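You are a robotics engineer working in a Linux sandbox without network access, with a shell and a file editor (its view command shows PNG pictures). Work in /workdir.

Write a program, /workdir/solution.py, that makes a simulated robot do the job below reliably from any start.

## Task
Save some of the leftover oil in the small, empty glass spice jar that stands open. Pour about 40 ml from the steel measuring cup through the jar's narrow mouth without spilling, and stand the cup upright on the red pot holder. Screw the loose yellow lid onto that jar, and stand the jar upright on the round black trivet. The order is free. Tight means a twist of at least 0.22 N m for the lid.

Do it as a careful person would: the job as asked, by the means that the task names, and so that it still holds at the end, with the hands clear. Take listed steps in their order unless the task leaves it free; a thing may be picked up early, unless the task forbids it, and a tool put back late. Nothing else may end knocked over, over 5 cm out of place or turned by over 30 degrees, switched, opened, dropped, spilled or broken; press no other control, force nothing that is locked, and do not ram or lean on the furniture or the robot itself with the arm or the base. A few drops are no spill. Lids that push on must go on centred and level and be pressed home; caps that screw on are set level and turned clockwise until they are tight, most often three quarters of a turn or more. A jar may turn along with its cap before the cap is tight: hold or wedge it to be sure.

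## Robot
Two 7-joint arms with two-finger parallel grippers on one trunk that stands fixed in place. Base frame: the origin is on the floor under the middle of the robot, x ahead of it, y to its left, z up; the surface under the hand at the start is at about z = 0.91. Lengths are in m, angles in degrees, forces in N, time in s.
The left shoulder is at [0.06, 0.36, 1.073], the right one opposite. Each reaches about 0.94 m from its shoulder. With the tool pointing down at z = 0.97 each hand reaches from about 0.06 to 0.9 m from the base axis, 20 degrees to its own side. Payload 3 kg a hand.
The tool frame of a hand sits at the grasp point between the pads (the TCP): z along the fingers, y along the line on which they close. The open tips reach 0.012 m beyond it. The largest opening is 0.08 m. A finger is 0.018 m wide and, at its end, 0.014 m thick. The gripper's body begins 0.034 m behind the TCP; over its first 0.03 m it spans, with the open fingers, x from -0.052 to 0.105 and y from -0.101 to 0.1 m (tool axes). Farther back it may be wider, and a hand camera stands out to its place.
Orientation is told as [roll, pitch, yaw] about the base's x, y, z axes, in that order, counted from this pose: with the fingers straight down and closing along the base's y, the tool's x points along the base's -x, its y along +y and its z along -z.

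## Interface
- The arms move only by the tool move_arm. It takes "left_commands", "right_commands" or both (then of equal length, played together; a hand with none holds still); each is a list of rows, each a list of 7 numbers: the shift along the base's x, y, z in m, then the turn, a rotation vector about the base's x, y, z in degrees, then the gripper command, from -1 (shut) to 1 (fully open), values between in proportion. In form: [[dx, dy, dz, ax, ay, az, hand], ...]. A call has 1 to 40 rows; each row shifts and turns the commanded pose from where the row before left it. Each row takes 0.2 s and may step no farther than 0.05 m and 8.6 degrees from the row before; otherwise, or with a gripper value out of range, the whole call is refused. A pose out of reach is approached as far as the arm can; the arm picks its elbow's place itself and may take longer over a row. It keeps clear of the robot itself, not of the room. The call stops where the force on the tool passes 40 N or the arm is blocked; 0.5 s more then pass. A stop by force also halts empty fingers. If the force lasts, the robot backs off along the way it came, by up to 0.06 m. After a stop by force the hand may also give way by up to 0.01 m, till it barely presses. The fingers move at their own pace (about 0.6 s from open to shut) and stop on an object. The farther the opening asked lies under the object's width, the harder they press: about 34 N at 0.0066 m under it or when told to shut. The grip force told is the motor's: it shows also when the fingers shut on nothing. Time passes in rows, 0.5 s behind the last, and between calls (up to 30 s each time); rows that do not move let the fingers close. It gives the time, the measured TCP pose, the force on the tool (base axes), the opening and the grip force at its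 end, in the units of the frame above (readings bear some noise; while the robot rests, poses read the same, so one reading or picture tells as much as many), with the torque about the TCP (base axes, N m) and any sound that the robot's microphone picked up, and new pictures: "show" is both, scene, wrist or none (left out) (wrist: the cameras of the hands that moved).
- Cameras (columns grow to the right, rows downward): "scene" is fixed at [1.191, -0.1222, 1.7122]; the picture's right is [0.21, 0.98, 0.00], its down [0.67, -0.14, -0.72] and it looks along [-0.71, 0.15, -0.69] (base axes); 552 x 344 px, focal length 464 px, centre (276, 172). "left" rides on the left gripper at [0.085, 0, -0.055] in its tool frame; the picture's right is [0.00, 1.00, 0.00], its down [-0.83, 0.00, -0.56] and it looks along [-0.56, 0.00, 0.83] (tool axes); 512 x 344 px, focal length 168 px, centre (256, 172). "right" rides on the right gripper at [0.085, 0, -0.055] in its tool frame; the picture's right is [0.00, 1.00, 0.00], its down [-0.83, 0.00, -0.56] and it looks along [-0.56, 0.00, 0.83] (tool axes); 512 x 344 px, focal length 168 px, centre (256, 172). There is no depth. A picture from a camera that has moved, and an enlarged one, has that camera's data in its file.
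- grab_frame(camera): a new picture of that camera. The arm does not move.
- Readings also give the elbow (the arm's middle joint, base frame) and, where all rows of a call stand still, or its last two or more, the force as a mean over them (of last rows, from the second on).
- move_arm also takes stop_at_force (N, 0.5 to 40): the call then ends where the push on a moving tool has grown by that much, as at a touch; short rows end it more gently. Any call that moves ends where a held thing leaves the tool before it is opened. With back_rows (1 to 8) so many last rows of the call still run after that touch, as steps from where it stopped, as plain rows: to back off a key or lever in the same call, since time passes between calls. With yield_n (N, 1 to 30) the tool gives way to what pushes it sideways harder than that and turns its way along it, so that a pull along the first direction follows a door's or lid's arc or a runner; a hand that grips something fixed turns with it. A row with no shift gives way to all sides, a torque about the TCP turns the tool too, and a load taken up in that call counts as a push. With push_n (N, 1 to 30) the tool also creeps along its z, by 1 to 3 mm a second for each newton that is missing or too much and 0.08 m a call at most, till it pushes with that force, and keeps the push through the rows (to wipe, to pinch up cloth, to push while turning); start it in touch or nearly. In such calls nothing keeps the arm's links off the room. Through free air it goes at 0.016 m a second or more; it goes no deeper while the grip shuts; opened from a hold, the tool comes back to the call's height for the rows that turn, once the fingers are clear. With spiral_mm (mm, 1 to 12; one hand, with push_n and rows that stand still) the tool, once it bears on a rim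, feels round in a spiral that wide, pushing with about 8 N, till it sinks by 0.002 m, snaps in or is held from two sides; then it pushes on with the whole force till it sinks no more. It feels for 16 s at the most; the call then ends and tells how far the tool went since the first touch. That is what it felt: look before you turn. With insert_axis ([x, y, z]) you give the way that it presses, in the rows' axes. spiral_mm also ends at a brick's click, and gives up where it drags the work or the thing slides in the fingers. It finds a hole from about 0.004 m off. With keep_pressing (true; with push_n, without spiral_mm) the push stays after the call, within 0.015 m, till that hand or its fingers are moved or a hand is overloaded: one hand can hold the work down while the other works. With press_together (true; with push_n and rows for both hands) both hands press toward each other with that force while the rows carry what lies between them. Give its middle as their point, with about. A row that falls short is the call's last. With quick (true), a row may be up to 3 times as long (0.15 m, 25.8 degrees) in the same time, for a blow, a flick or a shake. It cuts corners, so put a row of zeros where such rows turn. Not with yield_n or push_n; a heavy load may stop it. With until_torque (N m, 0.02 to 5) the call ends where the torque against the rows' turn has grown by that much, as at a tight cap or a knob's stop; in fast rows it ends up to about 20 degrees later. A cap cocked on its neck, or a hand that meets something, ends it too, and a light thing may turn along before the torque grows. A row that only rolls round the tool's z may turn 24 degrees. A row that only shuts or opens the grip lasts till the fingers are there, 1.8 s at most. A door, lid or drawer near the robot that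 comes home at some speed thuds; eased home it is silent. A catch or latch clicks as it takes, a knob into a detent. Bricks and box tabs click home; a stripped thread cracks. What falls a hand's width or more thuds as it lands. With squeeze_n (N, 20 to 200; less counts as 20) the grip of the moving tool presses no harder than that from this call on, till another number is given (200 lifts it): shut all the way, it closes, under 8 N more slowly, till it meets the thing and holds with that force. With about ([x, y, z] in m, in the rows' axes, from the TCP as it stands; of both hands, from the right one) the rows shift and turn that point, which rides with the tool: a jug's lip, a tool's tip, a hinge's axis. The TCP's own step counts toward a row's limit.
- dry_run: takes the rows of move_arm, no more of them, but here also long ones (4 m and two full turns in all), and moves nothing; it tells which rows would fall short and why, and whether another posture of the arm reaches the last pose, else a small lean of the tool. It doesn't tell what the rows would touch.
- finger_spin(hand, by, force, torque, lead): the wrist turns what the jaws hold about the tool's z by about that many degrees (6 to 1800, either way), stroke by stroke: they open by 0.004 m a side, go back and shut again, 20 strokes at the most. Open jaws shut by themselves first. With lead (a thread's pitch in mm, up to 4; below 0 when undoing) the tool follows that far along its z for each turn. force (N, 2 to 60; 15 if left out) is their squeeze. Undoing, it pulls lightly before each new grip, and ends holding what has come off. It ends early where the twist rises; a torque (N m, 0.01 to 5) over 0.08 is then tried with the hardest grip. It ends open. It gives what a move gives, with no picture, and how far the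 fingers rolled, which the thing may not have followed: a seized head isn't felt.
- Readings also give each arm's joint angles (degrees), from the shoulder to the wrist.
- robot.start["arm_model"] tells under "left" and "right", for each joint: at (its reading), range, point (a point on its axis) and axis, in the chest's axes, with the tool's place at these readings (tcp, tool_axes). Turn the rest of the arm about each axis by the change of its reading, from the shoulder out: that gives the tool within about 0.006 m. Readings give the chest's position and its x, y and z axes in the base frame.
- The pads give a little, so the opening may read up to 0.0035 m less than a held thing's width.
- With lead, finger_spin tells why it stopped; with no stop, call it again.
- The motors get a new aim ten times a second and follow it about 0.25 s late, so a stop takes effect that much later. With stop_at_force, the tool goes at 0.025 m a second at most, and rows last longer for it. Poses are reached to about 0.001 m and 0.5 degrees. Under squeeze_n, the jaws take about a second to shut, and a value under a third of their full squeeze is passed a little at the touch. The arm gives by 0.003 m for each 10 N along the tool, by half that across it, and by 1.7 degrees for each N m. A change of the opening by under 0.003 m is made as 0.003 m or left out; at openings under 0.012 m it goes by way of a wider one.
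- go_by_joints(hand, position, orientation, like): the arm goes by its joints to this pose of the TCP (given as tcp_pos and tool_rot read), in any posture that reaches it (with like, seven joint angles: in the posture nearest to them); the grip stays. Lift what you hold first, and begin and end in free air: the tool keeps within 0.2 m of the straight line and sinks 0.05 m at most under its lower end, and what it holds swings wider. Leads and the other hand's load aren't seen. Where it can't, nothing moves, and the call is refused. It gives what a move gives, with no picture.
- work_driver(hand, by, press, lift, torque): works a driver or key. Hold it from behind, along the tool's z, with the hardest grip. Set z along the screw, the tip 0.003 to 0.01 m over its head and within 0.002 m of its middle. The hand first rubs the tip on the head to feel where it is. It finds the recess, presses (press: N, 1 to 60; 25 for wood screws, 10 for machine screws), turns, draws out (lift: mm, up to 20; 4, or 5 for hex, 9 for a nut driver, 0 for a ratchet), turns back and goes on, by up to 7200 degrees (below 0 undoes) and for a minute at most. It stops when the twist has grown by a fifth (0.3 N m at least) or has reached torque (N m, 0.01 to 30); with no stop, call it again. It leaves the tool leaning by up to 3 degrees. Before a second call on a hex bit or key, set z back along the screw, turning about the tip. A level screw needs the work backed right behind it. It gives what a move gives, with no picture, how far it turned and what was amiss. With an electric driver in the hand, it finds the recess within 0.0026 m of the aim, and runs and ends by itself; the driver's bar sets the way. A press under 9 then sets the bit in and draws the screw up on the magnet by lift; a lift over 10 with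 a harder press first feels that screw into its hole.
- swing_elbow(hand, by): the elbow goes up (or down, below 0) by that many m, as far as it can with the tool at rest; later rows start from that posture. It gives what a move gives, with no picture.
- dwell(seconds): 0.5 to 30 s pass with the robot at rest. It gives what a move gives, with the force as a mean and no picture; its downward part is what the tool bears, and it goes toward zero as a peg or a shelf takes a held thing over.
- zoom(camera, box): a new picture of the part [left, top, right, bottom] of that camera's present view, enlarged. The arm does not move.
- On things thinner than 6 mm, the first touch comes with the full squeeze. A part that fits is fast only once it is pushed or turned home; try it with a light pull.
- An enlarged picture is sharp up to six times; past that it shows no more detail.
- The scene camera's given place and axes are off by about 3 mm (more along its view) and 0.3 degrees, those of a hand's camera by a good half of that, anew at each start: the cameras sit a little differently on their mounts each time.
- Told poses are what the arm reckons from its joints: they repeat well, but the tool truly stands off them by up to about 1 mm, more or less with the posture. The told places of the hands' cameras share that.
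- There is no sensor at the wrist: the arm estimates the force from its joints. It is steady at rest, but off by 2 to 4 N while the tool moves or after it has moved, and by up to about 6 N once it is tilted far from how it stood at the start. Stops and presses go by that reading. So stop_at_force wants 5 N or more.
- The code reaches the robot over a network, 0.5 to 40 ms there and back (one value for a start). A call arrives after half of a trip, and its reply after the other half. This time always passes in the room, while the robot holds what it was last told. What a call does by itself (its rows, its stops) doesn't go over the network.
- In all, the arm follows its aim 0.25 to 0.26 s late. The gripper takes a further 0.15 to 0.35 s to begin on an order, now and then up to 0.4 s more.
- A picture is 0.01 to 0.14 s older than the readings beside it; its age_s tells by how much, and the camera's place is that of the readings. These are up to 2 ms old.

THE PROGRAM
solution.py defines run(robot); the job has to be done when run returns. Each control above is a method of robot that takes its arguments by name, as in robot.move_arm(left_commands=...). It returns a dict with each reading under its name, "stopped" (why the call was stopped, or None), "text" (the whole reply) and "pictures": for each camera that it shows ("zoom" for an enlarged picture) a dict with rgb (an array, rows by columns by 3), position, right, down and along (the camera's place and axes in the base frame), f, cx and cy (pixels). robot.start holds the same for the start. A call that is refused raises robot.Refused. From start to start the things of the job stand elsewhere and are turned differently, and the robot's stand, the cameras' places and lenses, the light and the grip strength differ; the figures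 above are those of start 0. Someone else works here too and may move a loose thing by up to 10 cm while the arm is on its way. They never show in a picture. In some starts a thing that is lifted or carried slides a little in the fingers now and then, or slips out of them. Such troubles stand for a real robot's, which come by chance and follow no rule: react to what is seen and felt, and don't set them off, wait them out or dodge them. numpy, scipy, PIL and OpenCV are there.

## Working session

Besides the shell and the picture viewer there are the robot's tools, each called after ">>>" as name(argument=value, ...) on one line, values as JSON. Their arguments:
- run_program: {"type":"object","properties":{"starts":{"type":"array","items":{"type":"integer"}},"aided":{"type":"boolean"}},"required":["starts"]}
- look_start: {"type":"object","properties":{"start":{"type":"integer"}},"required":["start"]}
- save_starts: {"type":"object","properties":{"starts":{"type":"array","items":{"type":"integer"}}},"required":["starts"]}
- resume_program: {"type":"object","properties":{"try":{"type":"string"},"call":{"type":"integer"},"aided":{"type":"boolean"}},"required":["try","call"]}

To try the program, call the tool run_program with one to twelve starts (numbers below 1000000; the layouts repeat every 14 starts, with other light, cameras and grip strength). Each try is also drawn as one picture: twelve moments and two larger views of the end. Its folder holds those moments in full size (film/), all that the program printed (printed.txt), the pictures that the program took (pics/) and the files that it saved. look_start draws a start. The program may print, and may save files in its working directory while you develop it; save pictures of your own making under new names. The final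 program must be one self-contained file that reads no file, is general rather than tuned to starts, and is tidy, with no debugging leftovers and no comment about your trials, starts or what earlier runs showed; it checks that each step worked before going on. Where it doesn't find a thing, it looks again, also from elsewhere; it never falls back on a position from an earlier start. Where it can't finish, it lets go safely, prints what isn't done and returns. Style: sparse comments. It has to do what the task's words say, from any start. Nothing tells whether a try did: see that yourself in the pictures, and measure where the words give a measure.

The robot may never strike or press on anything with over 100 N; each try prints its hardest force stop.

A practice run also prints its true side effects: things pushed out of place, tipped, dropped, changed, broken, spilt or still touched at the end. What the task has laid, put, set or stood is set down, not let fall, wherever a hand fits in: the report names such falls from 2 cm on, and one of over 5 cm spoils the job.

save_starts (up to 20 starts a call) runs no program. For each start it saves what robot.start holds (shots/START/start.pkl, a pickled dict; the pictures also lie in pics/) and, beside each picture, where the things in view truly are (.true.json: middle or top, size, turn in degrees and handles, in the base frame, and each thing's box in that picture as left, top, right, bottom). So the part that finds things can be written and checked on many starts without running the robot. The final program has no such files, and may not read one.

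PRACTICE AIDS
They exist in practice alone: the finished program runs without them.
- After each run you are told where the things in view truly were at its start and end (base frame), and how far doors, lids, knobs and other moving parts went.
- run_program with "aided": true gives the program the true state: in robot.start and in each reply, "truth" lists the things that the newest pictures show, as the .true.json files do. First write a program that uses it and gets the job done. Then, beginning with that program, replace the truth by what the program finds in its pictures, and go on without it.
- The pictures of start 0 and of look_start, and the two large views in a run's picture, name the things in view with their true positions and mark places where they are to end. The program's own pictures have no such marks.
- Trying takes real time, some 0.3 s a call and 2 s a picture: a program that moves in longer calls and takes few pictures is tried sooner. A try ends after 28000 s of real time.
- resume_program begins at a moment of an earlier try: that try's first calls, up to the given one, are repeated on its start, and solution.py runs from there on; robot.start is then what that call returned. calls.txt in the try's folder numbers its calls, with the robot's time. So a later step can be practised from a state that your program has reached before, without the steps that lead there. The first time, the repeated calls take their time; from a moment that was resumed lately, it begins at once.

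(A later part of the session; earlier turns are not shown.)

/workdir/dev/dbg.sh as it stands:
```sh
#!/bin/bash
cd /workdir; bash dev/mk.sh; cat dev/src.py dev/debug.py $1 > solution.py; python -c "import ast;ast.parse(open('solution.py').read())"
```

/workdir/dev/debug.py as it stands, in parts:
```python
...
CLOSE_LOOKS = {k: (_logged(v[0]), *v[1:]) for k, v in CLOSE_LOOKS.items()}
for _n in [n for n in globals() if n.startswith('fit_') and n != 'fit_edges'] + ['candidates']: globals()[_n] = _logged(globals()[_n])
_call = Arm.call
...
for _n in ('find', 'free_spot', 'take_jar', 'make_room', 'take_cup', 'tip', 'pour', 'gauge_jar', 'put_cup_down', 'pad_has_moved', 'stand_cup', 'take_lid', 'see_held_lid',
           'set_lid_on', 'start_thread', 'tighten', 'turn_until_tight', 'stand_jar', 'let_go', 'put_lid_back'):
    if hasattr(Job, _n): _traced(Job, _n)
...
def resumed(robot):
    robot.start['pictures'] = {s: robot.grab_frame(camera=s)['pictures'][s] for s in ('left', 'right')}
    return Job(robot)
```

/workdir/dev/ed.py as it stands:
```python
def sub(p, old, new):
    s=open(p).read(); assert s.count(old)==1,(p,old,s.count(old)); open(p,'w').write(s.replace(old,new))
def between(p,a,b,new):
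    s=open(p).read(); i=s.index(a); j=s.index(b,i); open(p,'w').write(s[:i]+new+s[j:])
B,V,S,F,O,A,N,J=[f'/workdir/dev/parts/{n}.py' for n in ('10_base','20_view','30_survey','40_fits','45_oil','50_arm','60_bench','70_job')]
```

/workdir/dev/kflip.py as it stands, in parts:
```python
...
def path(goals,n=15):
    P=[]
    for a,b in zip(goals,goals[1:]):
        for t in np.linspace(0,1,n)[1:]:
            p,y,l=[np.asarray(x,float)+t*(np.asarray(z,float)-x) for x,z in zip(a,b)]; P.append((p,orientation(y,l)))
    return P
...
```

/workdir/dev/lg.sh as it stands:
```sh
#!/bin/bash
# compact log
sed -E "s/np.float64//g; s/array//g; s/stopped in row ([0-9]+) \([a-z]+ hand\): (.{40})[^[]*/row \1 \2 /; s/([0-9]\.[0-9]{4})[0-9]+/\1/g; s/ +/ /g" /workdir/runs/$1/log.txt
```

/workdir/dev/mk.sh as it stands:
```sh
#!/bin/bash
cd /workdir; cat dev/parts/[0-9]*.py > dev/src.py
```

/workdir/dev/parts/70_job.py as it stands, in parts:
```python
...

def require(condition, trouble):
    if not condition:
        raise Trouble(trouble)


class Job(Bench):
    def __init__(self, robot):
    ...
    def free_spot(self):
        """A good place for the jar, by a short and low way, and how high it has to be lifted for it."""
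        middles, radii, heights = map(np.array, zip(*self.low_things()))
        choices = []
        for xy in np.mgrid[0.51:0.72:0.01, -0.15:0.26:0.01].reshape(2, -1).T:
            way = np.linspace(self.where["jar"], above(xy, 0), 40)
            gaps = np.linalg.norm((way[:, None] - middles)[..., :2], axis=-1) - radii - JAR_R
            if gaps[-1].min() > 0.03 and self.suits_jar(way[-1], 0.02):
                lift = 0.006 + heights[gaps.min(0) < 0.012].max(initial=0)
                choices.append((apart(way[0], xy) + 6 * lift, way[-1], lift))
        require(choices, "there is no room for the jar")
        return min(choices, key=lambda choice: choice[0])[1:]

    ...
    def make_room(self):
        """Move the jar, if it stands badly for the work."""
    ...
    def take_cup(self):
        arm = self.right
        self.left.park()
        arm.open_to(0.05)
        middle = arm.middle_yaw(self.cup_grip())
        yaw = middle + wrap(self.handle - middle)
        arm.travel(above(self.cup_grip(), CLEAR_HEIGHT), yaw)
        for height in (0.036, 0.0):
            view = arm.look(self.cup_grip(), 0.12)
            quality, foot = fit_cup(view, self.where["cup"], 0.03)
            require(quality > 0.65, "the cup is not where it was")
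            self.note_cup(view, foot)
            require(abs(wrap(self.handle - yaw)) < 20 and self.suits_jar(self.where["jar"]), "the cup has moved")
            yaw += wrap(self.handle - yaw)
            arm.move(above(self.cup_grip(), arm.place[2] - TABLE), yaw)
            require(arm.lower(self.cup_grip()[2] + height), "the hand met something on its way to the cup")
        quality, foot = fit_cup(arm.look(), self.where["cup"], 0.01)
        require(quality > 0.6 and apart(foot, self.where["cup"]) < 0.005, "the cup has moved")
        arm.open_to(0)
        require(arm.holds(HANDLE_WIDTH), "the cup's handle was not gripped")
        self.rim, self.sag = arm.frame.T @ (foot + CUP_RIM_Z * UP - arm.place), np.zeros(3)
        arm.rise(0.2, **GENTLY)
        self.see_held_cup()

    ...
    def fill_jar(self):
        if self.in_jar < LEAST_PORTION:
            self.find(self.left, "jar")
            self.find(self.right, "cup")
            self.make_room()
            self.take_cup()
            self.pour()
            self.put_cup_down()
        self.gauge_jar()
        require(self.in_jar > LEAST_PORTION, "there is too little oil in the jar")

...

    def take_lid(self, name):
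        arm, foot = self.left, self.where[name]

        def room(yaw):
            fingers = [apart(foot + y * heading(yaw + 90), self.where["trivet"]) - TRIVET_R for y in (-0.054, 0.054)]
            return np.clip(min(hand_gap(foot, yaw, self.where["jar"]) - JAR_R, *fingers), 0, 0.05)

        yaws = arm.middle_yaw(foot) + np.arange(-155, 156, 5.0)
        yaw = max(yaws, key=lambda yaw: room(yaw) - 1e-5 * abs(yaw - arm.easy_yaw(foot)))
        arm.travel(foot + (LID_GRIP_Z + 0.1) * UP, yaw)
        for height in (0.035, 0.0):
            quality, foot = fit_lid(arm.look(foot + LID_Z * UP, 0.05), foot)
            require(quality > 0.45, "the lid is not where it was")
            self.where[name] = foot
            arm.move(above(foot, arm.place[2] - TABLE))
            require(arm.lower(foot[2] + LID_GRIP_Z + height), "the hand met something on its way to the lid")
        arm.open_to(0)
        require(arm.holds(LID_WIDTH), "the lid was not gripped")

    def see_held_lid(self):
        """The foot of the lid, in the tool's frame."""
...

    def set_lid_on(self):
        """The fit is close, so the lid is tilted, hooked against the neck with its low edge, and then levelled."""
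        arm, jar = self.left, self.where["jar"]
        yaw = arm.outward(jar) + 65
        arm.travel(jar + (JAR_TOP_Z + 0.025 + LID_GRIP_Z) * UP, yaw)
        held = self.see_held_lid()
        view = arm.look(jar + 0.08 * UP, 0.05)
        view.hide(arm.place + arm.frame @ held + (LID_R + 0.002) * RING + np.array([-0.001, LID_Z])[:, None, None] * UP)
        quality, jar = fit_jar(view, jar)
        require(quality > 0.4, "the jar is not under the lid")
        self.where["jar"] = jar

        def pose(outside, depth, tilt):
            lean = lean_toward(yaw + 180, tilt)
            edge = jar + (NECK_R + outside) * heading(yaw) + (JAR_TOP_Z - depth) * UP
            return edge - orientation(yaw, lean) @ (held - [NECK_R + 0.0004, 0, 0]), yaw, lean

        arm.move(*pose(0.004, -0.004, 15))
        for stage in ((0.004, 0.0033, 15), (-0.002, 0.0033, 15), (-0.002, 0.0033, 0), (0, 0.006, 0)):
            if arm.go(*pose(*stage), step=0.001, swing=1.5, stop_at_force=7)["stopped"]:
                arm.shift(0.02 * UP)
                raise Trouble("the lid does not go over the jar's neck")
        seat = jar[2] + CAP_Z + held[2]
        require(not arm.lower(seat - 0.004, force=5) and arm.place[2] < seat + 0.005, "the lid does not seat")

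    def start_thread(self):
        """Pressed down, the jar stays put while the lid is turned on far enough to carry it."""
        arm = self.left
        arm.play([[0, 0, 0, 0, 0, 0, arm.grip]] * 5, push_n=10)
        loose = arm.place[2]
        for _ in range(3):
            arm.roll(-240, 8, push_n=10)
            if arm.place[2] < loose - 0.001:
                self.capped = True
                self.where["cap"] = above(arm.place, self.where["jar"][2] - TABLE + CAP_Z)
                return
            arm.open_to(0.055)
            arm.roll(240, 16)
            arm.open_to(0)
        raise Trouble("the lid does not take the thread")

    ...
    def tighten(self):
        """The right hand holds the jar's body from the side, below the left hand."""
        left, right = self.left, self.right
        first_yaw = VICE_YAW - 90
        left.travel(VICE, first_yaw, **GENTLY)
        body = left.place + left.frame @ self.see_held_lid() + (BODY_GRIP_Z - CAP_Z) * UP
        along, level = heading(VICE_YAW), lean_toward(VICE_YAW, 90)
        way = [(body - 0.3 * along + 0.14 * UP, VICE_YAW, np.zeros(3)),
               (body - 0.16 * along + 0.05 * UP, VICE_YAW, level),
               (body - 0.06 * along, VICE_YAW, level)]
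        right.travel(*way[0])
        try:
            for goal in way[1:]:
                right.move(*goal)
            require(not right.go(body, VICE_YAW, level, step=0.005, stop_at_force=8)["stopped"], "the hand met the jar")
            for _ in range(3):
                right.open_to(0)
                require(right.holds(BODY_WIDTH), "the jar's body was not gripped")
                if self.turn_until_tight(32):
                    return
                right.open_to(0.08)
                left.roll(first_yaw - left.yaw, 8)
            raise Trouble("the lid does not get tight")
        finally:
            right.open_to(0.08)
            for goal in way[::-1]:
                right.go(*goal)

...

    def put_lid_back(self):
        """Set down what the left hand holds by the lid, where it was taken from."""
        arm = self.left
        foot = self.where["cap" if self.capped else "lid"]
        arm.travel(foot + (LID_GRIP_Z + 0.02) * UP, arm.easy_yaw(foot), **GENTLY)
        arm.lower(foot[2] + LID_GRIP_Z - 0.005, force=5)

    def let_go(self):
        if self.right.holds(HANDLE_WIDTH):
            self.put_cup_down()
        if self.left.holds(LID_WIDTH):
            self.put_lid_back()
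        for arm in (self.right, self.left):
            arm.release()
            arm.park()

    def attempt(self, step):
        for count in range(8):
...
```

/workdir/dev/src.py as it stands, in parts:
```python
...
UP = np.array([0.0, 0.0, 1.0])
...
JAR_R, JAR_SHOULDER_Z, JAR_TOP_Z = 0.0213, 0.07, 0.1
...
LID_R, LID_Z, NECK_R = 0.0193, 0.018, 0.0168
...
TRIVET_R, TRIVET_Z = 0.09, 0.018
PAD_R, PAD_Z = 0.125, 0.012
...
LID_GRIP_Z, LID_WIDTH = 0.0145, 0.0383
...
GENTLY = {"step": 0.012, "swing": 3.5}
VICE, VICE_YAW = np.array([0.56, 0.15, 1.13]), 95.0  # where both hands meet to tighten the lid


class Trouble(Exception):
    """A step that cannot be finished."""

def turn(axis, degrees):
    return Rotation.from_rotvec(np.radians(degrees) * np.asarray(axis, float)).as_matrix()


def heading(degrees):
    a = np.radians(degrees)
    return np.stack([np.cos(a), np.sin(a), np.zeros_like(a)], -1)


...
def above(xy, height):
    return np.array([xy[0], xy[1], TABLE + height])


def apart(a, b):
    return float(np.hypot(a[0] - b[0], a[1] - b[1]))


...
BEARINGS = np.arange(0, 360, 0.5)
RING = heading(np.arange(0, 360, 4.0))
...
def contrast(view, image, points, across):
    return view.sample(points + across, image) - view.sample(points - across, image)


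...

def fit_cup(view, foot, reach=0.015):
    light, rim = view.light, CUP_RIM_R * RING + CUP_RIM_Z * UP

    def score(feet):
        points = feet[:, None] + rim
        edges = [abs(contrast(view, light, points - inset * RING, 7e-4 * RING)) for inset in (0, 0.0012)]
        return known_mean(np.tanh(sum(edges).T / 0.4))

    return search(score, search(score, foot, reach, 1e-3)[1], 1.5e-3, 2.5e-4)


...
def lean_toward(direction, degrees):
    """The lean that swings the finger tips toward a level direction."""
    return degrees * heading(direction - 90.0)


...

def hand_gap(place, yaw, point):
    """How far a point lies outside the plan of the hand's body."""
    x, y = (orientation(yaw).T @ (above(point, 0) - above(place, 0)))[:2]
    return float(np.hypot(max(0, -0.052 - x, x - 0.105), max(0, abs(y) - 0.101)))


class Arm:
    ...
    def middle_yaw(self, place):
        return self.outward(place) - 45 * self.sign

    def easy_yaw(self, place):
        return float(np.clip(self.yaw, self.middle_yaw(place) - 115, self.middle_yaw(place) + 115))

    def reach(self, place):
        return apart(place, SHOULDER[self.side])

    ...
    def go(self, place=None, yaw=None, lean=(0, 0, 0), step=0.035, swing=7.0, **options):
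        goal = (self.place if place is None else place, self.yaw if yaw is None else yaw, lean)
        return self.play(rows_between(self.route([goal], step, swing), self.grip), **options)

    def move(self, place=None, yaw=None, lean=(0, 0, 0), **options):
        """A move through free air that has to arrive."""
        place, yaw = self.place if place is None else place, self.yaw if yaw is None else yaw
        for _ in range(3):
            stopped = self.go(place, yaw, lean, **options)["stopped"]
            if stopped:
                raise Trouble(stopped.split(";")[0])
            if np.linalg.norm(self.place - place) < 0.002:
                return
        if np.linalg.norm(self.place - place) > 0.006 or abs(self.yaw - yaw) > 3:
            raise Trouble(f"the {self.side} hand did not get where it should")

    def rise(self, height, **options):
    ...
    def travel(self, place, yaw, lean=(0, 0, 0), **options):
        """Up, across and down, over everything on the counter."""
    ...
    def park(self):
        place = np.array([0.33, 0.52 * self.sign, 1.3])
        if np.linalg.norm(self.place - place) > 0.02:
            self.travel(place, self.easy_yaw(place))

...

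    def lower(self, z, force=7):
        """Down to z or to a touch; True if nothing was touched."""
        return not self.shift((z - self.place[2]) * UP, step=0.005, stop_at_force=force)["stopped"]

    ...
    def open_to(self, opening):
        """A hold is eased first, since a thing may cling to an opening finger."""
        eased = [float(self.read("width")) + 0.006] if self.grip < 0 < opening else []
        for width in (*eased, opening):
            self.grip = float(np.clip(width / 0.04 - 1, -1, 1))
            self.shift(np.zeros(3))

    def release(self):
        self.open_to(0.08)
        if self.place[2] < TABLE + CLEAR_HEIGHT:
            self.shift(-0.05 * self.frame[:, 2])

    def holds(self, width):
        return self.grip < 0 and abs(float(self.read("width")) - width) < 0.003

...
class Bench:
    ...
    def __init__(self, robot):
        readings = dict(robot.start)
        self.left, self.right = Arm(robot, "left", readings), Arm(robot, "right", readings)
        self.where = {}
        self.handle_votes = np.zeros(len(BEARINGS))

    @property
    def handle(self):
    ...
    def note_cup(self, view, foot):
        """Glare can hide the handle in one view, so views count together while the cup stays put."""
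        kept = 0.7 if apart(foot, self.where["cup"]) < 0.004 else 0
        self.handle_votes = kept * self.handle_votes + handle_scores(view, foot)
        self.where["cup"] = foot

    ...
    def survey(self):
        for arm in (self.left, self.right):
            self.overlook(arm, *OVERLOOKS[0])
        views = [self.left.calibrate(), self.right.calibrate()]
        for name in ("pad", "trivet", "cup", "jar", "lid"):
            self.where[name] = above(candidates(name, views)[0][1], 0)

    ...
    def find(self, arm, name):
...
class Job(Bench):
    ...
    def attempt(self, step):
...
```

```bash
cd /workdir; python - <<'E'
import sys; sys.path.insert(0,'dev')
from ed import *
sub(B,'''VICE, VICE_YAW = np.array([0.56, 0.15, 1.13]), 95.0  # where both hands meet to tighten the lid
''','''VICE, VICE_YAW = np.array([0.56, 0.15, 1.13]), 95.0  # where both hands meet to tighten the lid
HANDOVER = np.array([0.56, 0.05, 1.17])
''')
sub(B,'''def turn(axis''','''def require(condition, trouble):
    if not condition:
        raise Trouble(trouble)


def turn(axis''')
sub(J,'''def require(condition, trouble):
    if not condition:
        raise Trouble(trouble)


''','')
sub(F,'''def fit_cup(view''','''def looks_hollow(view, foot):
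    """Whether the lid shows its dark inside."""
    top = foot + LID_Z * UP + 0.0165 * RING
    return np.nanmedian(contrast(view, view.light, top, 0.0015 * RING)) > 0.25


def fit_cup(view''')
sub(N,'''        self.handle_votes = np.zeros(len(BEARINGS))
''','''        self.handle_votes = np.zeros(len(BEARINGS))
        self.lid_upside_down = False
''')
sub(N,'''            self.note_cup(view, foot)
        return foot
''','''            self.note_cup(view, foot)
        if name == "lid":
            self.lid_upside_down = looks_hollow(view, foot)
        return foot
''')
sub(A,'''def hand_gap(''','''def side_way(point, direction, yaw):
    """Goals that turn a hand level and bring it to a point from the side."""
    along, level = heading(direction), lean_toward(direction, 90)
    return [(point - back * along + up * UP, yaw, share * level)
            for back, up, share in ((0.3, 0.14, 0), (0.16, 0.05, 1), (0.06, 0, 1), (0, 0, 1))]


def hand_gap(''')
sub(A,'''            stopped = self.go(place, yaw, lean, **options)["stopped"]
''','''            stopped = self.go(place, yaw, lean, **options)["stopped"]
''')
sub(A,'''        if np.linalg.norm(self.place - place) > 0.006 or abs(self.yaw - yaw) > 3:
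            raise Trouble(f"the {self.side} hand did not get where it should")
''','''        require(np.linalg.norm(self.place - place) < 0.006 and abs(self.yaw - yaw) < 3,
                f"the {self.side} hand did not get where it should")
''')
sub(A,'''    def lower(self''','''    def approach(self, way):
        for goal in way[1:-1]:
            self.move(*goal)
        require(not self.go(*way[-1], step=0.005, stop_at_force=8)["stopped"], f"the {self.side} hand met something")

    def withdraw(self, way):
        self.open_to(0.08)
        for goal in way[-2::-1]:
            self.go(*goal)

    def lower(self''')
between(J,'    def take_lid(','        arm.travel(foot + (LID_GRIP_Z + 0.1)','''    def yaw_at_lid(self, arm, foot):
        def room(yaw):
            fingers = [apart(foot + y * heading(yaw + 90), self.where["trivet"]) - TRIVET_R for y in (-0.054, 0.054)]
            return np.clip(min(hand_gap(foot, yaw, self.where["jar"]) - JAR_R, *fingers), 0, 0.05)

        yaws = arm.middle_yaw(foot) + np.arange(-155, 156, 5.0)
        return max(yaws, key=lambda yaw: room(yaw) - 1e-5 * abs(yaw - arm.easy_yaw(foot)))

    def take_lid(self, name):
        arm, foot = self.left, self.where[name]
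''')
sub(J,'arm.travel(foot + (LID_GRIP_Z + 0.1) * UP, yaw)','arm.travel(foot + (LID_GRIP_Z + 0.1) * UP, self.yaw_at_lid(arm, foot))')
sub(J,'''    def set_lid_on(self):''','''    def put_lid_down(self, arm):
        """Set what is held by the lid down where it was seen last."""
        foot = self.where["cap" if self.capped else "lid"]
        arm.travel(foot + (LID_GRIP_Z + 0.02) * UP, self.yaw_at_lid(arm, foot), **GENTLY)
        arm.lower(foot[2] + LID_GRIP_Z - 0.005, force=5)
        arm.release()

    def flip_lid(self):
        """Handed over from tips to tips, the lid changes ends; it is set down where there is most room."""
        left, right = self.left, self.right
        self.take_lid("lid")
        left.travel(HANDOVER, 0, **GENTLY)
        grip = self.see_held_lid() - [0, 0, LID_Z - LID_GRIP_Z]
        left.move(lean=lean_toward(-90, 90))
        ways = {left: side_way(HANDOVER, -90, 0), right: side_way(left.place + left.frame @ grip, 90, 90)}
        right.travel(*ways[right][0])
        try:
            right.approach(ways[right])
            right.open_to(0)
        finally:
            empty = left if right.holds(LID_WIDTH) else right
            empty.withdraw(ways[empty])
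        require(empty is left, "the lid was not handed over")
        left.park()
        right.move()
        spots = [above(xy, 0) for xy in np.mgrid[0.5:0.63:0.01, -0.04:0.17:0.01].reshape(2, -1).T if right.reach(xy) < 0.71]
        radii = {"jar": 0.04, "trivet": TRIVET_R, "pad": PAD_R + 0.04}
        self.where["lid"] = max(spots, key=lambda spot: min(apart(spot, self.where[n]) - r for n, r in radii.items()))
        self.put_lid_down(right)
        self.find(left, "lid")
        require(not self.lid_upside_down, "the lid lies upside down")

    def set_lid_on(self):''')
between(J,'        along, level = heading(VICE_YAW)','            for _ in range(3):\n                right.open_to(0)','''        way = side_way(body, VICE_YAW, VICE_YAW)
        right.travel(*way[0])
        try:
            right.approach(way)
''')
sub(J,'''            right.open_to(0.08)
            for goal in way[::-1]:
                right.go(*goal)
''','''            right.withdraw(way)
''')
sub(J,'''            self.make_room()
            self.take_lid("lid")
''','''            self.make_room()
            if self.lid_upside_down:
                self.flip_lid()
            self.take_lid("lid")
''')
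between(J,'    def put_lid_back(self):','    def let_go','')
sub(J,'''        if self.left.holds(LID_WIDTH):
            self.put_lid_back()
        for arm in (self.right, self.left):
            arm.release()
''','''        for arm in (self.right, self.left):
            if arm.holds(LID_WIDTH):
                self.put_lid_down(arm)
            arm.release()
''')
sub(J,'lift = 0.006 + heights','lift = 0.018 + heights')
sub('/workdir/dev/debug.py',"'put_lid_back')","'put_lid_down', 'flip_lid')")
sub('/workdir/dev/debug.py',"+ ['candidates']","+ ['candidates', 'looks_hollow']")
E
grep -n "lift" dev/parts/70_job.py; grep -n "" runs/033_start207/calls.txt | sed -n '1,3p'; grep -nE "^ *(2[0-9][0-9]) " runs/033_start207/calls.txt | cut -c1-160 | sed -n 1,70p; cat dev/p_seat.py | head -20
```

```text
34:        """A good place for the jar, by a short and low way, and how high it has to be lifted for it."""
41:                lift = 0.018 + heights[gaps.min(0) < 0.012].max(initial=0)
42:                choices.append((apart(way[0], xy) + 6 * lift, way[-1], lift))
67:        spot, lift = self.free_spot()
69:        arm.shift((TABLE + NECK_GRIP_Z + lift - arm.place[2]) * UP, step=0.003)
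71:            arm.go(spot + (NECK_GRIP_Z + lift) * UP, lean=arm.lean, step=0.008, stop_at_force=10)
1:1 1.1 s move_arm
2:2 2.3 s move_arm
3:3 3.3 s dwell
200:200 381.6 s move_arm
201:201 382.6 s dwell
202:202 382.6 s zoom
203:203 384.3 s move_arm
204:204 385.3 s dwell
205:205 385.3 s zoom
206:206 386.3 s move_arm
207:207 387.3 s dwell
208:208 387.3 s zoom
209:209 388.4 s dwell
210:210 388.4 s grab_frame
211:211 389.4 s move_arm
212:212 390.4 s dwell
213:213 390.4 s zoom
214:214 391.6 s move_arm
215:215 392.6 s move_arm
216:216 393.6 s dwell
217:217 393.6 s zoom
218:218 394.4 s move_arm
219:219 397.7 s move_arm
220:220 398.7 s dwell
221:221 398.7 s zoom
222:222 399.4 s move_arm
223:223 401.4 s move_arm
224:224 403.2 s move_arm
225:225 404.7 s move_arm
226:226 411.6 s move_arm
227:227 412.5 s move_arm
228:228 413.5 s dwell
229:229 413.5 s zoom
230:230 414.6 s dwell
231:231 414.6 s zoom
232:232 415.9 s move_arm
233:233 418.0 s move_arm
234:234 420.4 s move_arm
235:235 421.3 s move_arm
236:236 422.4 s move_arm
237:237 426.7 s move_arm
238:238 429.6 s move_arm
239:239 431.5 s move_arm
240:240 432.2 s move_arm
241:241 433.3 s move_arm
242:242 434.5 s move_arm
243:243 436.2 s move_arm
244:244 437.5 s move_arm
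245:245 438.8 s move_arm
246:246 441.3 s go_by_joints
247:247 442.1 s move_arm
248:248 446.6 s go_by_joints
249:249 447.9 s move_arm
250:250 448.9 s dwell
251:251 448.9 s zoom
252:252 450.2 s move_arm
253:253 452.2 s go_by_joints
254:254 453.3 s move_arm
255:255 454.3 s dwell
256:256 454.3 s zoom
257:257 455.5 s move_arm
258:258 456.6 s move_arm
259:259 457.6 s dwell
260:260 457.6 s zoom
261:261 458.4 s move_arm
262:262 461.5 s move_arm
263:263 462.5 s dwell
264:264 462.5 s zoom
265:265 463.3 s move_arm
266:266 465.4 s move_arm
267:267 466.7 s move_arm
268:268 468.2 s move_arm
269:269 475.4 s move_arm


def run(robot):
    j=Job(robot); a=j.left; a.grip=-1; a.mount=np.array([0.0835, 0.00115, -0.05435]); a.white=[165.369140625, 167.953125, 167.02734375]
    robot.start.setdefault('pictures',{})['left']=a.picture('left')
    j.where={'pad':above([0.48,-0.28],0),'trivet':above([.718,.281],0),'jar':above([0.6827,0.0441],0)}
    jar=j.where['jar']; yaw=a.outward(jar)+60
    for off in [(0,0),(1.5,0),(-1.5,0),(0,1),(0,-1),(2.5,0),(-2.5,0),(0,2),(0,-2),(1.5,1.5),(-1.5,-1.5),(0,0)]:
        a.move(jar+(0.1+0.0145+0.025)*UP,yaw); fs=[]
        for k in range(2):
            v=a.look(jar+0.08*UP,0.05); v.hide(a.place+np.array([[x,y,z] for x in(-.011,.011) for y in (-.036,.036) for z in(-.02,.013)])@a.frame.T)
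            v.hide(a.place-0.0155*UP+0.0215*RING); q,f=fit_jar(v,jar); fs.append(np.round((f-jar)[:2]*1e3,1).tolist()); a.call('dwell',seconds=0.5)
        jar=f
        u=heading(yaw); aim=jar+1e-3*(off[0]*u+off[1]*heading(yaw+90))
        edge=np.array([-0.0172,0,0.0145])
        def pose(out,down,th):
            R=orientation(yaw,lean_toward(yaw+180,th)); return aim+(0.0168+out)*u+(0.1-down)*UP-R@edge,yaw,lean_toward(yaw+180,th)
        a.move(*pose(0.004,-0.003,15)); st=[]
        for p in (pose(0.004,0.0033,15),pose(-0.002,0.0033,15),pose(-0.002,0.0033,0),pose(0,0.006,0)):
            r=a.go(*p,step=0.001,swing=1.5,stop_at_force=6); st.append((bool(r['stopped']),np.round((a.place-p[0])*1e3,1).tolist()))
```

```bash
cd /workdir; cat > dev/p_rest.py <<'E'


def run(robot):
    job = resumed(robot); job.survey(); job.in_jar = 40
    for step in (job.cap_jar, job.stand_jar): print(step.__name__, job.attempt(step))
    job.attempt(job.let_go)
E
bash dev/dbg.sh dev/p_rest.py
```

```text
(no output)
```

>>> resume_program(try="033_start207", call=200)

```text
start 207: the program ran to its end; ended at 613 s after 149 calls; force stops 0; side effects: none; picture: runs/034_start207/film.png
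truly, at the start (base frame, m): measuring cup middle [0.659, -0.057, 0.936], turned 105.0 degrees; paprika jar middle [0.768, 0.04, 0.96], turned -100.0 degrees; pot holder middle [0.63, -0.29, 0.916], turned 90.0 degrees; trivet top [0.747, 0.253, 0.928], turned 71.0 degrees; lid middle [0.59, -0.43, 1.004], turned 90.0 degrees; oregano jar middle [0.59, -0.43, 0.96], turned 90.0 degrees; lid middle [0.57, 0.12, 0.919], turned 90.0 degrees; trivet middle [0.747, 0.253, 0.919], turned 71.0 degrees
truly, at the end (base frame, m): measuring cup middle [0.645, -0.264, 0.947], turned 75.0 degrees; paprika jar middle [0.745, 0.254, 0.978], turned 78.0 degrees; pot holder middle [0.63, -0.29, 0.916], turned 90.0 degrees; pepper mill middle [0.53, -0.65, 1.0], turned 90.0 degrees; lid middle [0.59, -0.43, 1.004], turned 90.0 degrees; salt shaker middle [0.58, -0.57, 0.954], turned 90.0 degrees; oregano jar middle [0.59, -0.43, 0.96], turned 90.0 degrees
truly, parts that move: heat dial turns from 0 (shut) to 180 (open) degrees: 0 at the start, 0 to 0 on the way, 0 at the end; kitchen timer's dial turns from 0 (shut) to 355 (open) degrees: 0 at the start, 0 to 0 on the way, 0 at the end
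cap_jar True
g True
```

```bash
cd /workdir; bash dev/lg.sh 034_start207 | grep -vE "roll|swing|candidates" | cut -c1-200 | head -90
```

```text
>> find ['jar']
[001] t=407 look left inspect at [0.6119 0.0836 1.1104] yaw -184 q [ 28 10 -2 98 0 70 -157] elb [0.18 0.3 1.37] {}
 fit_jar [0.04] -> (0.9293, ([0.7106, 0.0811, 0.91 ]))
<< find [0.7106 0.0811 0.91 ]
>> find ['lid']
[002] t=413 look left inspect at [0.4105 0.0927 1.1109] yaw -184 q [ 38 -20 0 134 0 66 -145] elb [0.04 0.38 1.4 ] {}
 fit_lid [0.04] -> (0.7404, ([0.4973, 0.0841, 0.91 ]))
 looks_hollow [] -> True
<< find [0.4973 0.0841 0.91 ]
>> make_room []
>> flip_lid []
>> take_lid ['lid']
[003] t=416 look left take_lid at [0.4973 0.084 1.0256] yaw -182 q [ 35 -2 -3 128 0 53 -149] elb [0.12 0.32 1.39] {}
 fit_lid [] -> (0.7869, ([0.4952, 0.0846, 0.91 ]))
 . left lower [0.9595] {} at [0.4952 0.0843 0.9593] yaw -182.5 w 0.0801 g 0.1 F [0.3 1.2 0.6] Tz 0.03 -0.03 t=420
[004] t=421 look left take_lid at [0.4951 0.0844 0.9591] yaw -182 q [ 35 3 -3 132 0 44 -150] elb [0.14 0.31 1.38] {}
 fit_lid [] -> (0.7549, ([0.4954, 0.0846, 0.91 ]))
 . left lower [0.9245] {} at [0.4951 0.084 0.9245] yaw -182.5 w 0.0801 g 0.0 F [-1.5 -0.6 0.2] Tz -0.05 -0.04 t=424
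 . left open_to [0.0] {} at [0.4952 0.084 0.9245] yaw -182.1 w 0.0382 g 35.6 F [-1. 1.1 0.8] Tz 0.07 -0.05 t=425
>> see_held_lid []
[005] t=441 look left see_held_lid at [0.5605 0.0504 1.17 ] yaw -0 q [30 4 1 98 0 77 31] elb [0.15 0.3 1.38] {}
 fit_lid [0.01] -> (0.7024, ([0.5593, 0.0503, 1.1569]))
<< see_held_lid [ 0.0012 -0.0002 0.0131]
 . right open_to [0.0] {} at [0.5593 0.0405 1.1709] yaw 89.7 w 0.0382 g 36.3 F [-3.1 1.5 2.4] Tz -0.3 -0.12 t=456
 . left open_to [0.08] {} at [0.561 0.0501 1.1703] yaw -0.3 w 0.0801 g 0.1 F [ 1.6 -1.2 1.6] Tz -0.32 -0.11 t=458
>> put_lid_down []
 !! right move_arm row 6 the force on the tool changed by as much [] [0.4998 0.0304 0.9241] 0.0382
 . right lower [0.9195] {'force': 5} at [0.4998 0.0304 0.9241] yaw 91.9 w 0.0382 g 35.6 F [0.5 0.8 1.8] Tz 0.12 0.0 t=477
 . right open_to [0.08] {} at [0.4998 0.0303 0.924 ] yaw 91.9 w 0.0801 g 0.1 F [0.4 0.8 1.2] Tz 0.12 0.0 t=479
>> find ['lid']
[006] t=493 look left inspect at [0.5851 0.0293 1.1105] yaw 0 q [35 11 -3 98 0 70 32] elb [0.18 0.28 1.37] {}
 fit_lid [0.04] -> (0.9355, ([0.4992, 0.0277, 0.91 ]))
 looks_hollow [] -> False
<< find [0.4992 0.0277 0.91 ]
>> take_lid ['lid']
[007] t=496 look left take_lid at [0.4998 0.0272 1.025 ] yaw -2 q [ 37 3 0 121 0 55 34] elb [0.14 0.3 1.38] {}
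 fit_lid [] -> (0.9308, ([0.4993, 0.0279, 0.91 ]))
 . left lower [0.9595] {} at [0.4995 0.0277 0.9595] yaw -2.4 w 0.0801 g 0.0 F [ 0.1 -0.7 1.6] Tz 0.07 -0.01 t=500
[008] t=502 look left take_lid at [0.4996 0.0276 0.9599] yaw -2 q [ 37 8 0 125 0 46 35] elb [0.16 0.28 1.37] {}
 fit_lid [] -> (0.9407, ([0.4997, 0.0283, 0.91 ]))
 . left lower [0.9245] {} at [0.4998 0.0288 0.9255] yaw -2.4 w 0.0801 g 0.0 F [1.1 0.8 2.9] Tz 0.06 -0.04 t=504
 . left open_to [0.0] {} at [0.4998 0.0288 0.9255] yaw -2.4 w 0.0384 g 36.3 F [1.1 0.8 2.9] Tz 0.09 -0.04 t=506
>> set_lid_on []
>> see_held_lid []
[009] t=511 look left see_held_lid at [0.7104 0.0806 1.0496] yaw 42 q [ 31 30 -11 79 5 70 61] elb [0.26 0.25 1.3 ] {}
 fit_lid [0.01] -> (0.7694, ([0.7108, 0.0807, 1.0342]))
<< see_held_lid [-0.0003 -0.0001 0.0154]
[010] t=512 look left set_lid_on at [0.7104 0.0806 1.0496] yaw 42 q [ 31 30 -11 79 5 70 61] elb [0.26 0.25 1.3 ] {}
 fit_jar [] -> (0.7452, ([0.711 , 0.0806, 0.91 ]))
 !! left move_arm row 3 the force on the tool changed by as much [] [0.7102 0.0803 1.0137] 0.0382
 . left lower [1.0074] {'force': 5} at [0.7102 0.0803 1.0137] yaw 41.7 w 0.0382 g 35.8 F [1.4 1.5 0.4] Tz 0.14 -0.08 t=523
>> start_thread []
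>> tighten []
>> see_held_lid []
[011] t=547 look left see_held_lid at [0.5609 0.1499 1.1304] yaw 5 q [ 8 -3 14 113 0 69 26] elb [0.12 0.33 1.39] {}
 fit_lid [0.01] -> (0.7964, ([0.5607, 0.1498, 1.1153]))
<< see_held_lid [ 0.0003 -0. 0.0151]
 . right open_to [0.0] {} at [0.5608 0.1494 1.0566] yaw 94.9 w 0.0415 g 36.2 F [-0.4 2.2 2. ] Tz -0.02 0.01 t=561
>> turn_until_tight [32]
<< turn_until_tight True
 . right open_to [0.08] {} at [0.5605 0.1491 1.0565] yaw 94.8 w 0.0801 g 0.1 F [-1.3 2.3 1.4] Tz -0.13 -0.06 t=578
>> stand_jar []
>> find ['trivet']
[012] t=590 look left inspect at [0.74 0.248 1.1693] yaw -67 q [ 4 26 7 67 -3 86 -56] elb [0.27 0.33 1.32] {}
<< find [0.745 0.2475 0.91 ]
[013] t=594 look left stand_jar at [0.745 0.2471 1.059 ] yaw -67 q [ 3 27 7 82 -3 70 -56] elb [0.28 0.33 1.32] {}
>> see_held_lid []
[014] t=595 look left see_held_lid at [0.745 0.2471 1.059 ] yaw -67 q [ 3 27 7 82 -3 70 -56] elb [0.28 0.33 1.32] {}
 fit_lid [0.01] -> (0.8445, ([0.7436, 0.2505, 1.0444]))
<< see_held_lid [0.0037 0.0001 0.0146]
 !! left move_arm row 8 the force on the tool changed by as much [] [0.7457 0.247 1.0291] 0.0379
 . left lower [1.0236] {'force': 5} at [0.7457 0.247 1.0291] yaw -67.3 w 0.0379 g 34.7 F [-1.2 1. 1.6] Tz -0.01 0.0 t=598
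 . left open_to [0.08] {} at [0.7451 0.2469 1.029 ] yaw -67.4 w 0.0799 g 0.1 F [-2. 1.9 0.8] Tz -0.04 0.01 t=600
>> find ['trivet']
[015] t=604 look left inspect at [0.7413 0.2479 1.17 ] yaw -67 q [ 4 26 7 67 -3 86 -56] elb [0.27 0.33 1.32] {}
<< find [0.7475 0.25 0.91 ]
>> find ['cap']
[016] t=608 look left inspect at [0.6622 0.2316 1.1838] yaw -169 q [ -5 10 19 89 -3 80 -155] elb [0.2 0.35 1.37] {}
 fit_lid [0.04] -> (0.9461, ([0.7443, 0.2521, 1.014 ]))
<< find [0.7443 0.2521 1.014 ]
>> let_go []
 . right open_to [0.08] {} at [ 0.3303 -0.5195 1.3006] yaw 95.2 w 0.0801 g 0.1 F [-0.7 0.6 0.1] Tz -0.03 0.08 t=609
 . left open_to [0.08] {} at [0.6621 0.2316 1.1838] yaw -169.4 w 0.0799 g 0.1 F [-1.4 0. 2.3] Tz -0.02 0.09 t=610
```

View /workdir/runs/034_start207/film.png

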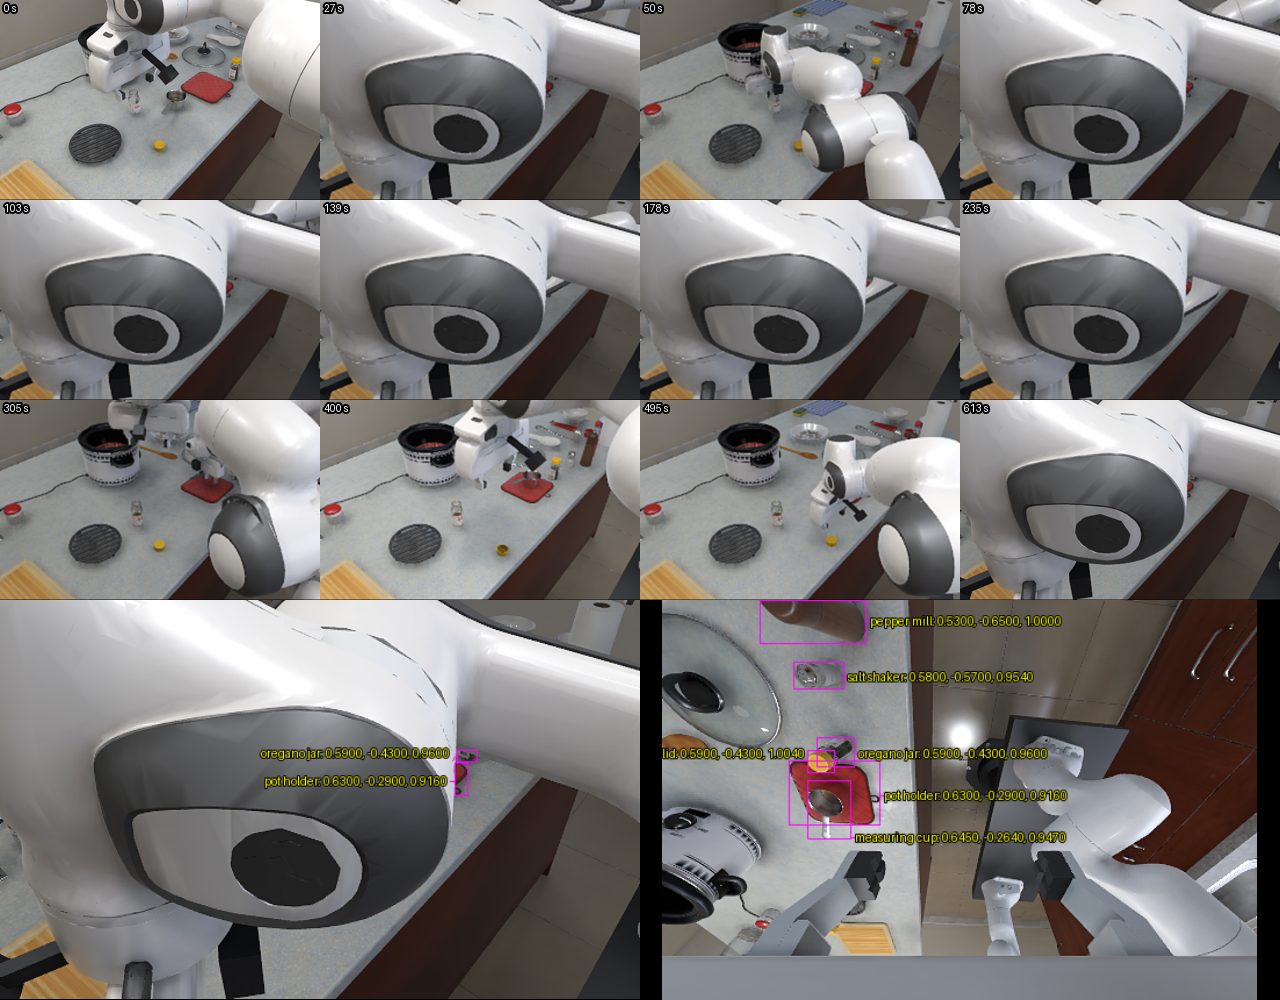

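```bash
cd /workdir; cat > dev/p_flip.py <<'E'


def run(robot):
    job = Job(robot); job.survey(); job.in_jar = 40
    for k in range(2):
        try:
            job.find(job.left, 'jar'); job.find(job.left, 'lid'); job.make_room(); job.flip_lid()
        except Trouble as t:
            print('T', t); job.attempt(job.let_go)
        print(k, 'upside down', job.lid_upside_down, job.where['lid'])
E
bash dev/dbg.sh dev/p_flip.py
```

```text
(no output)
```

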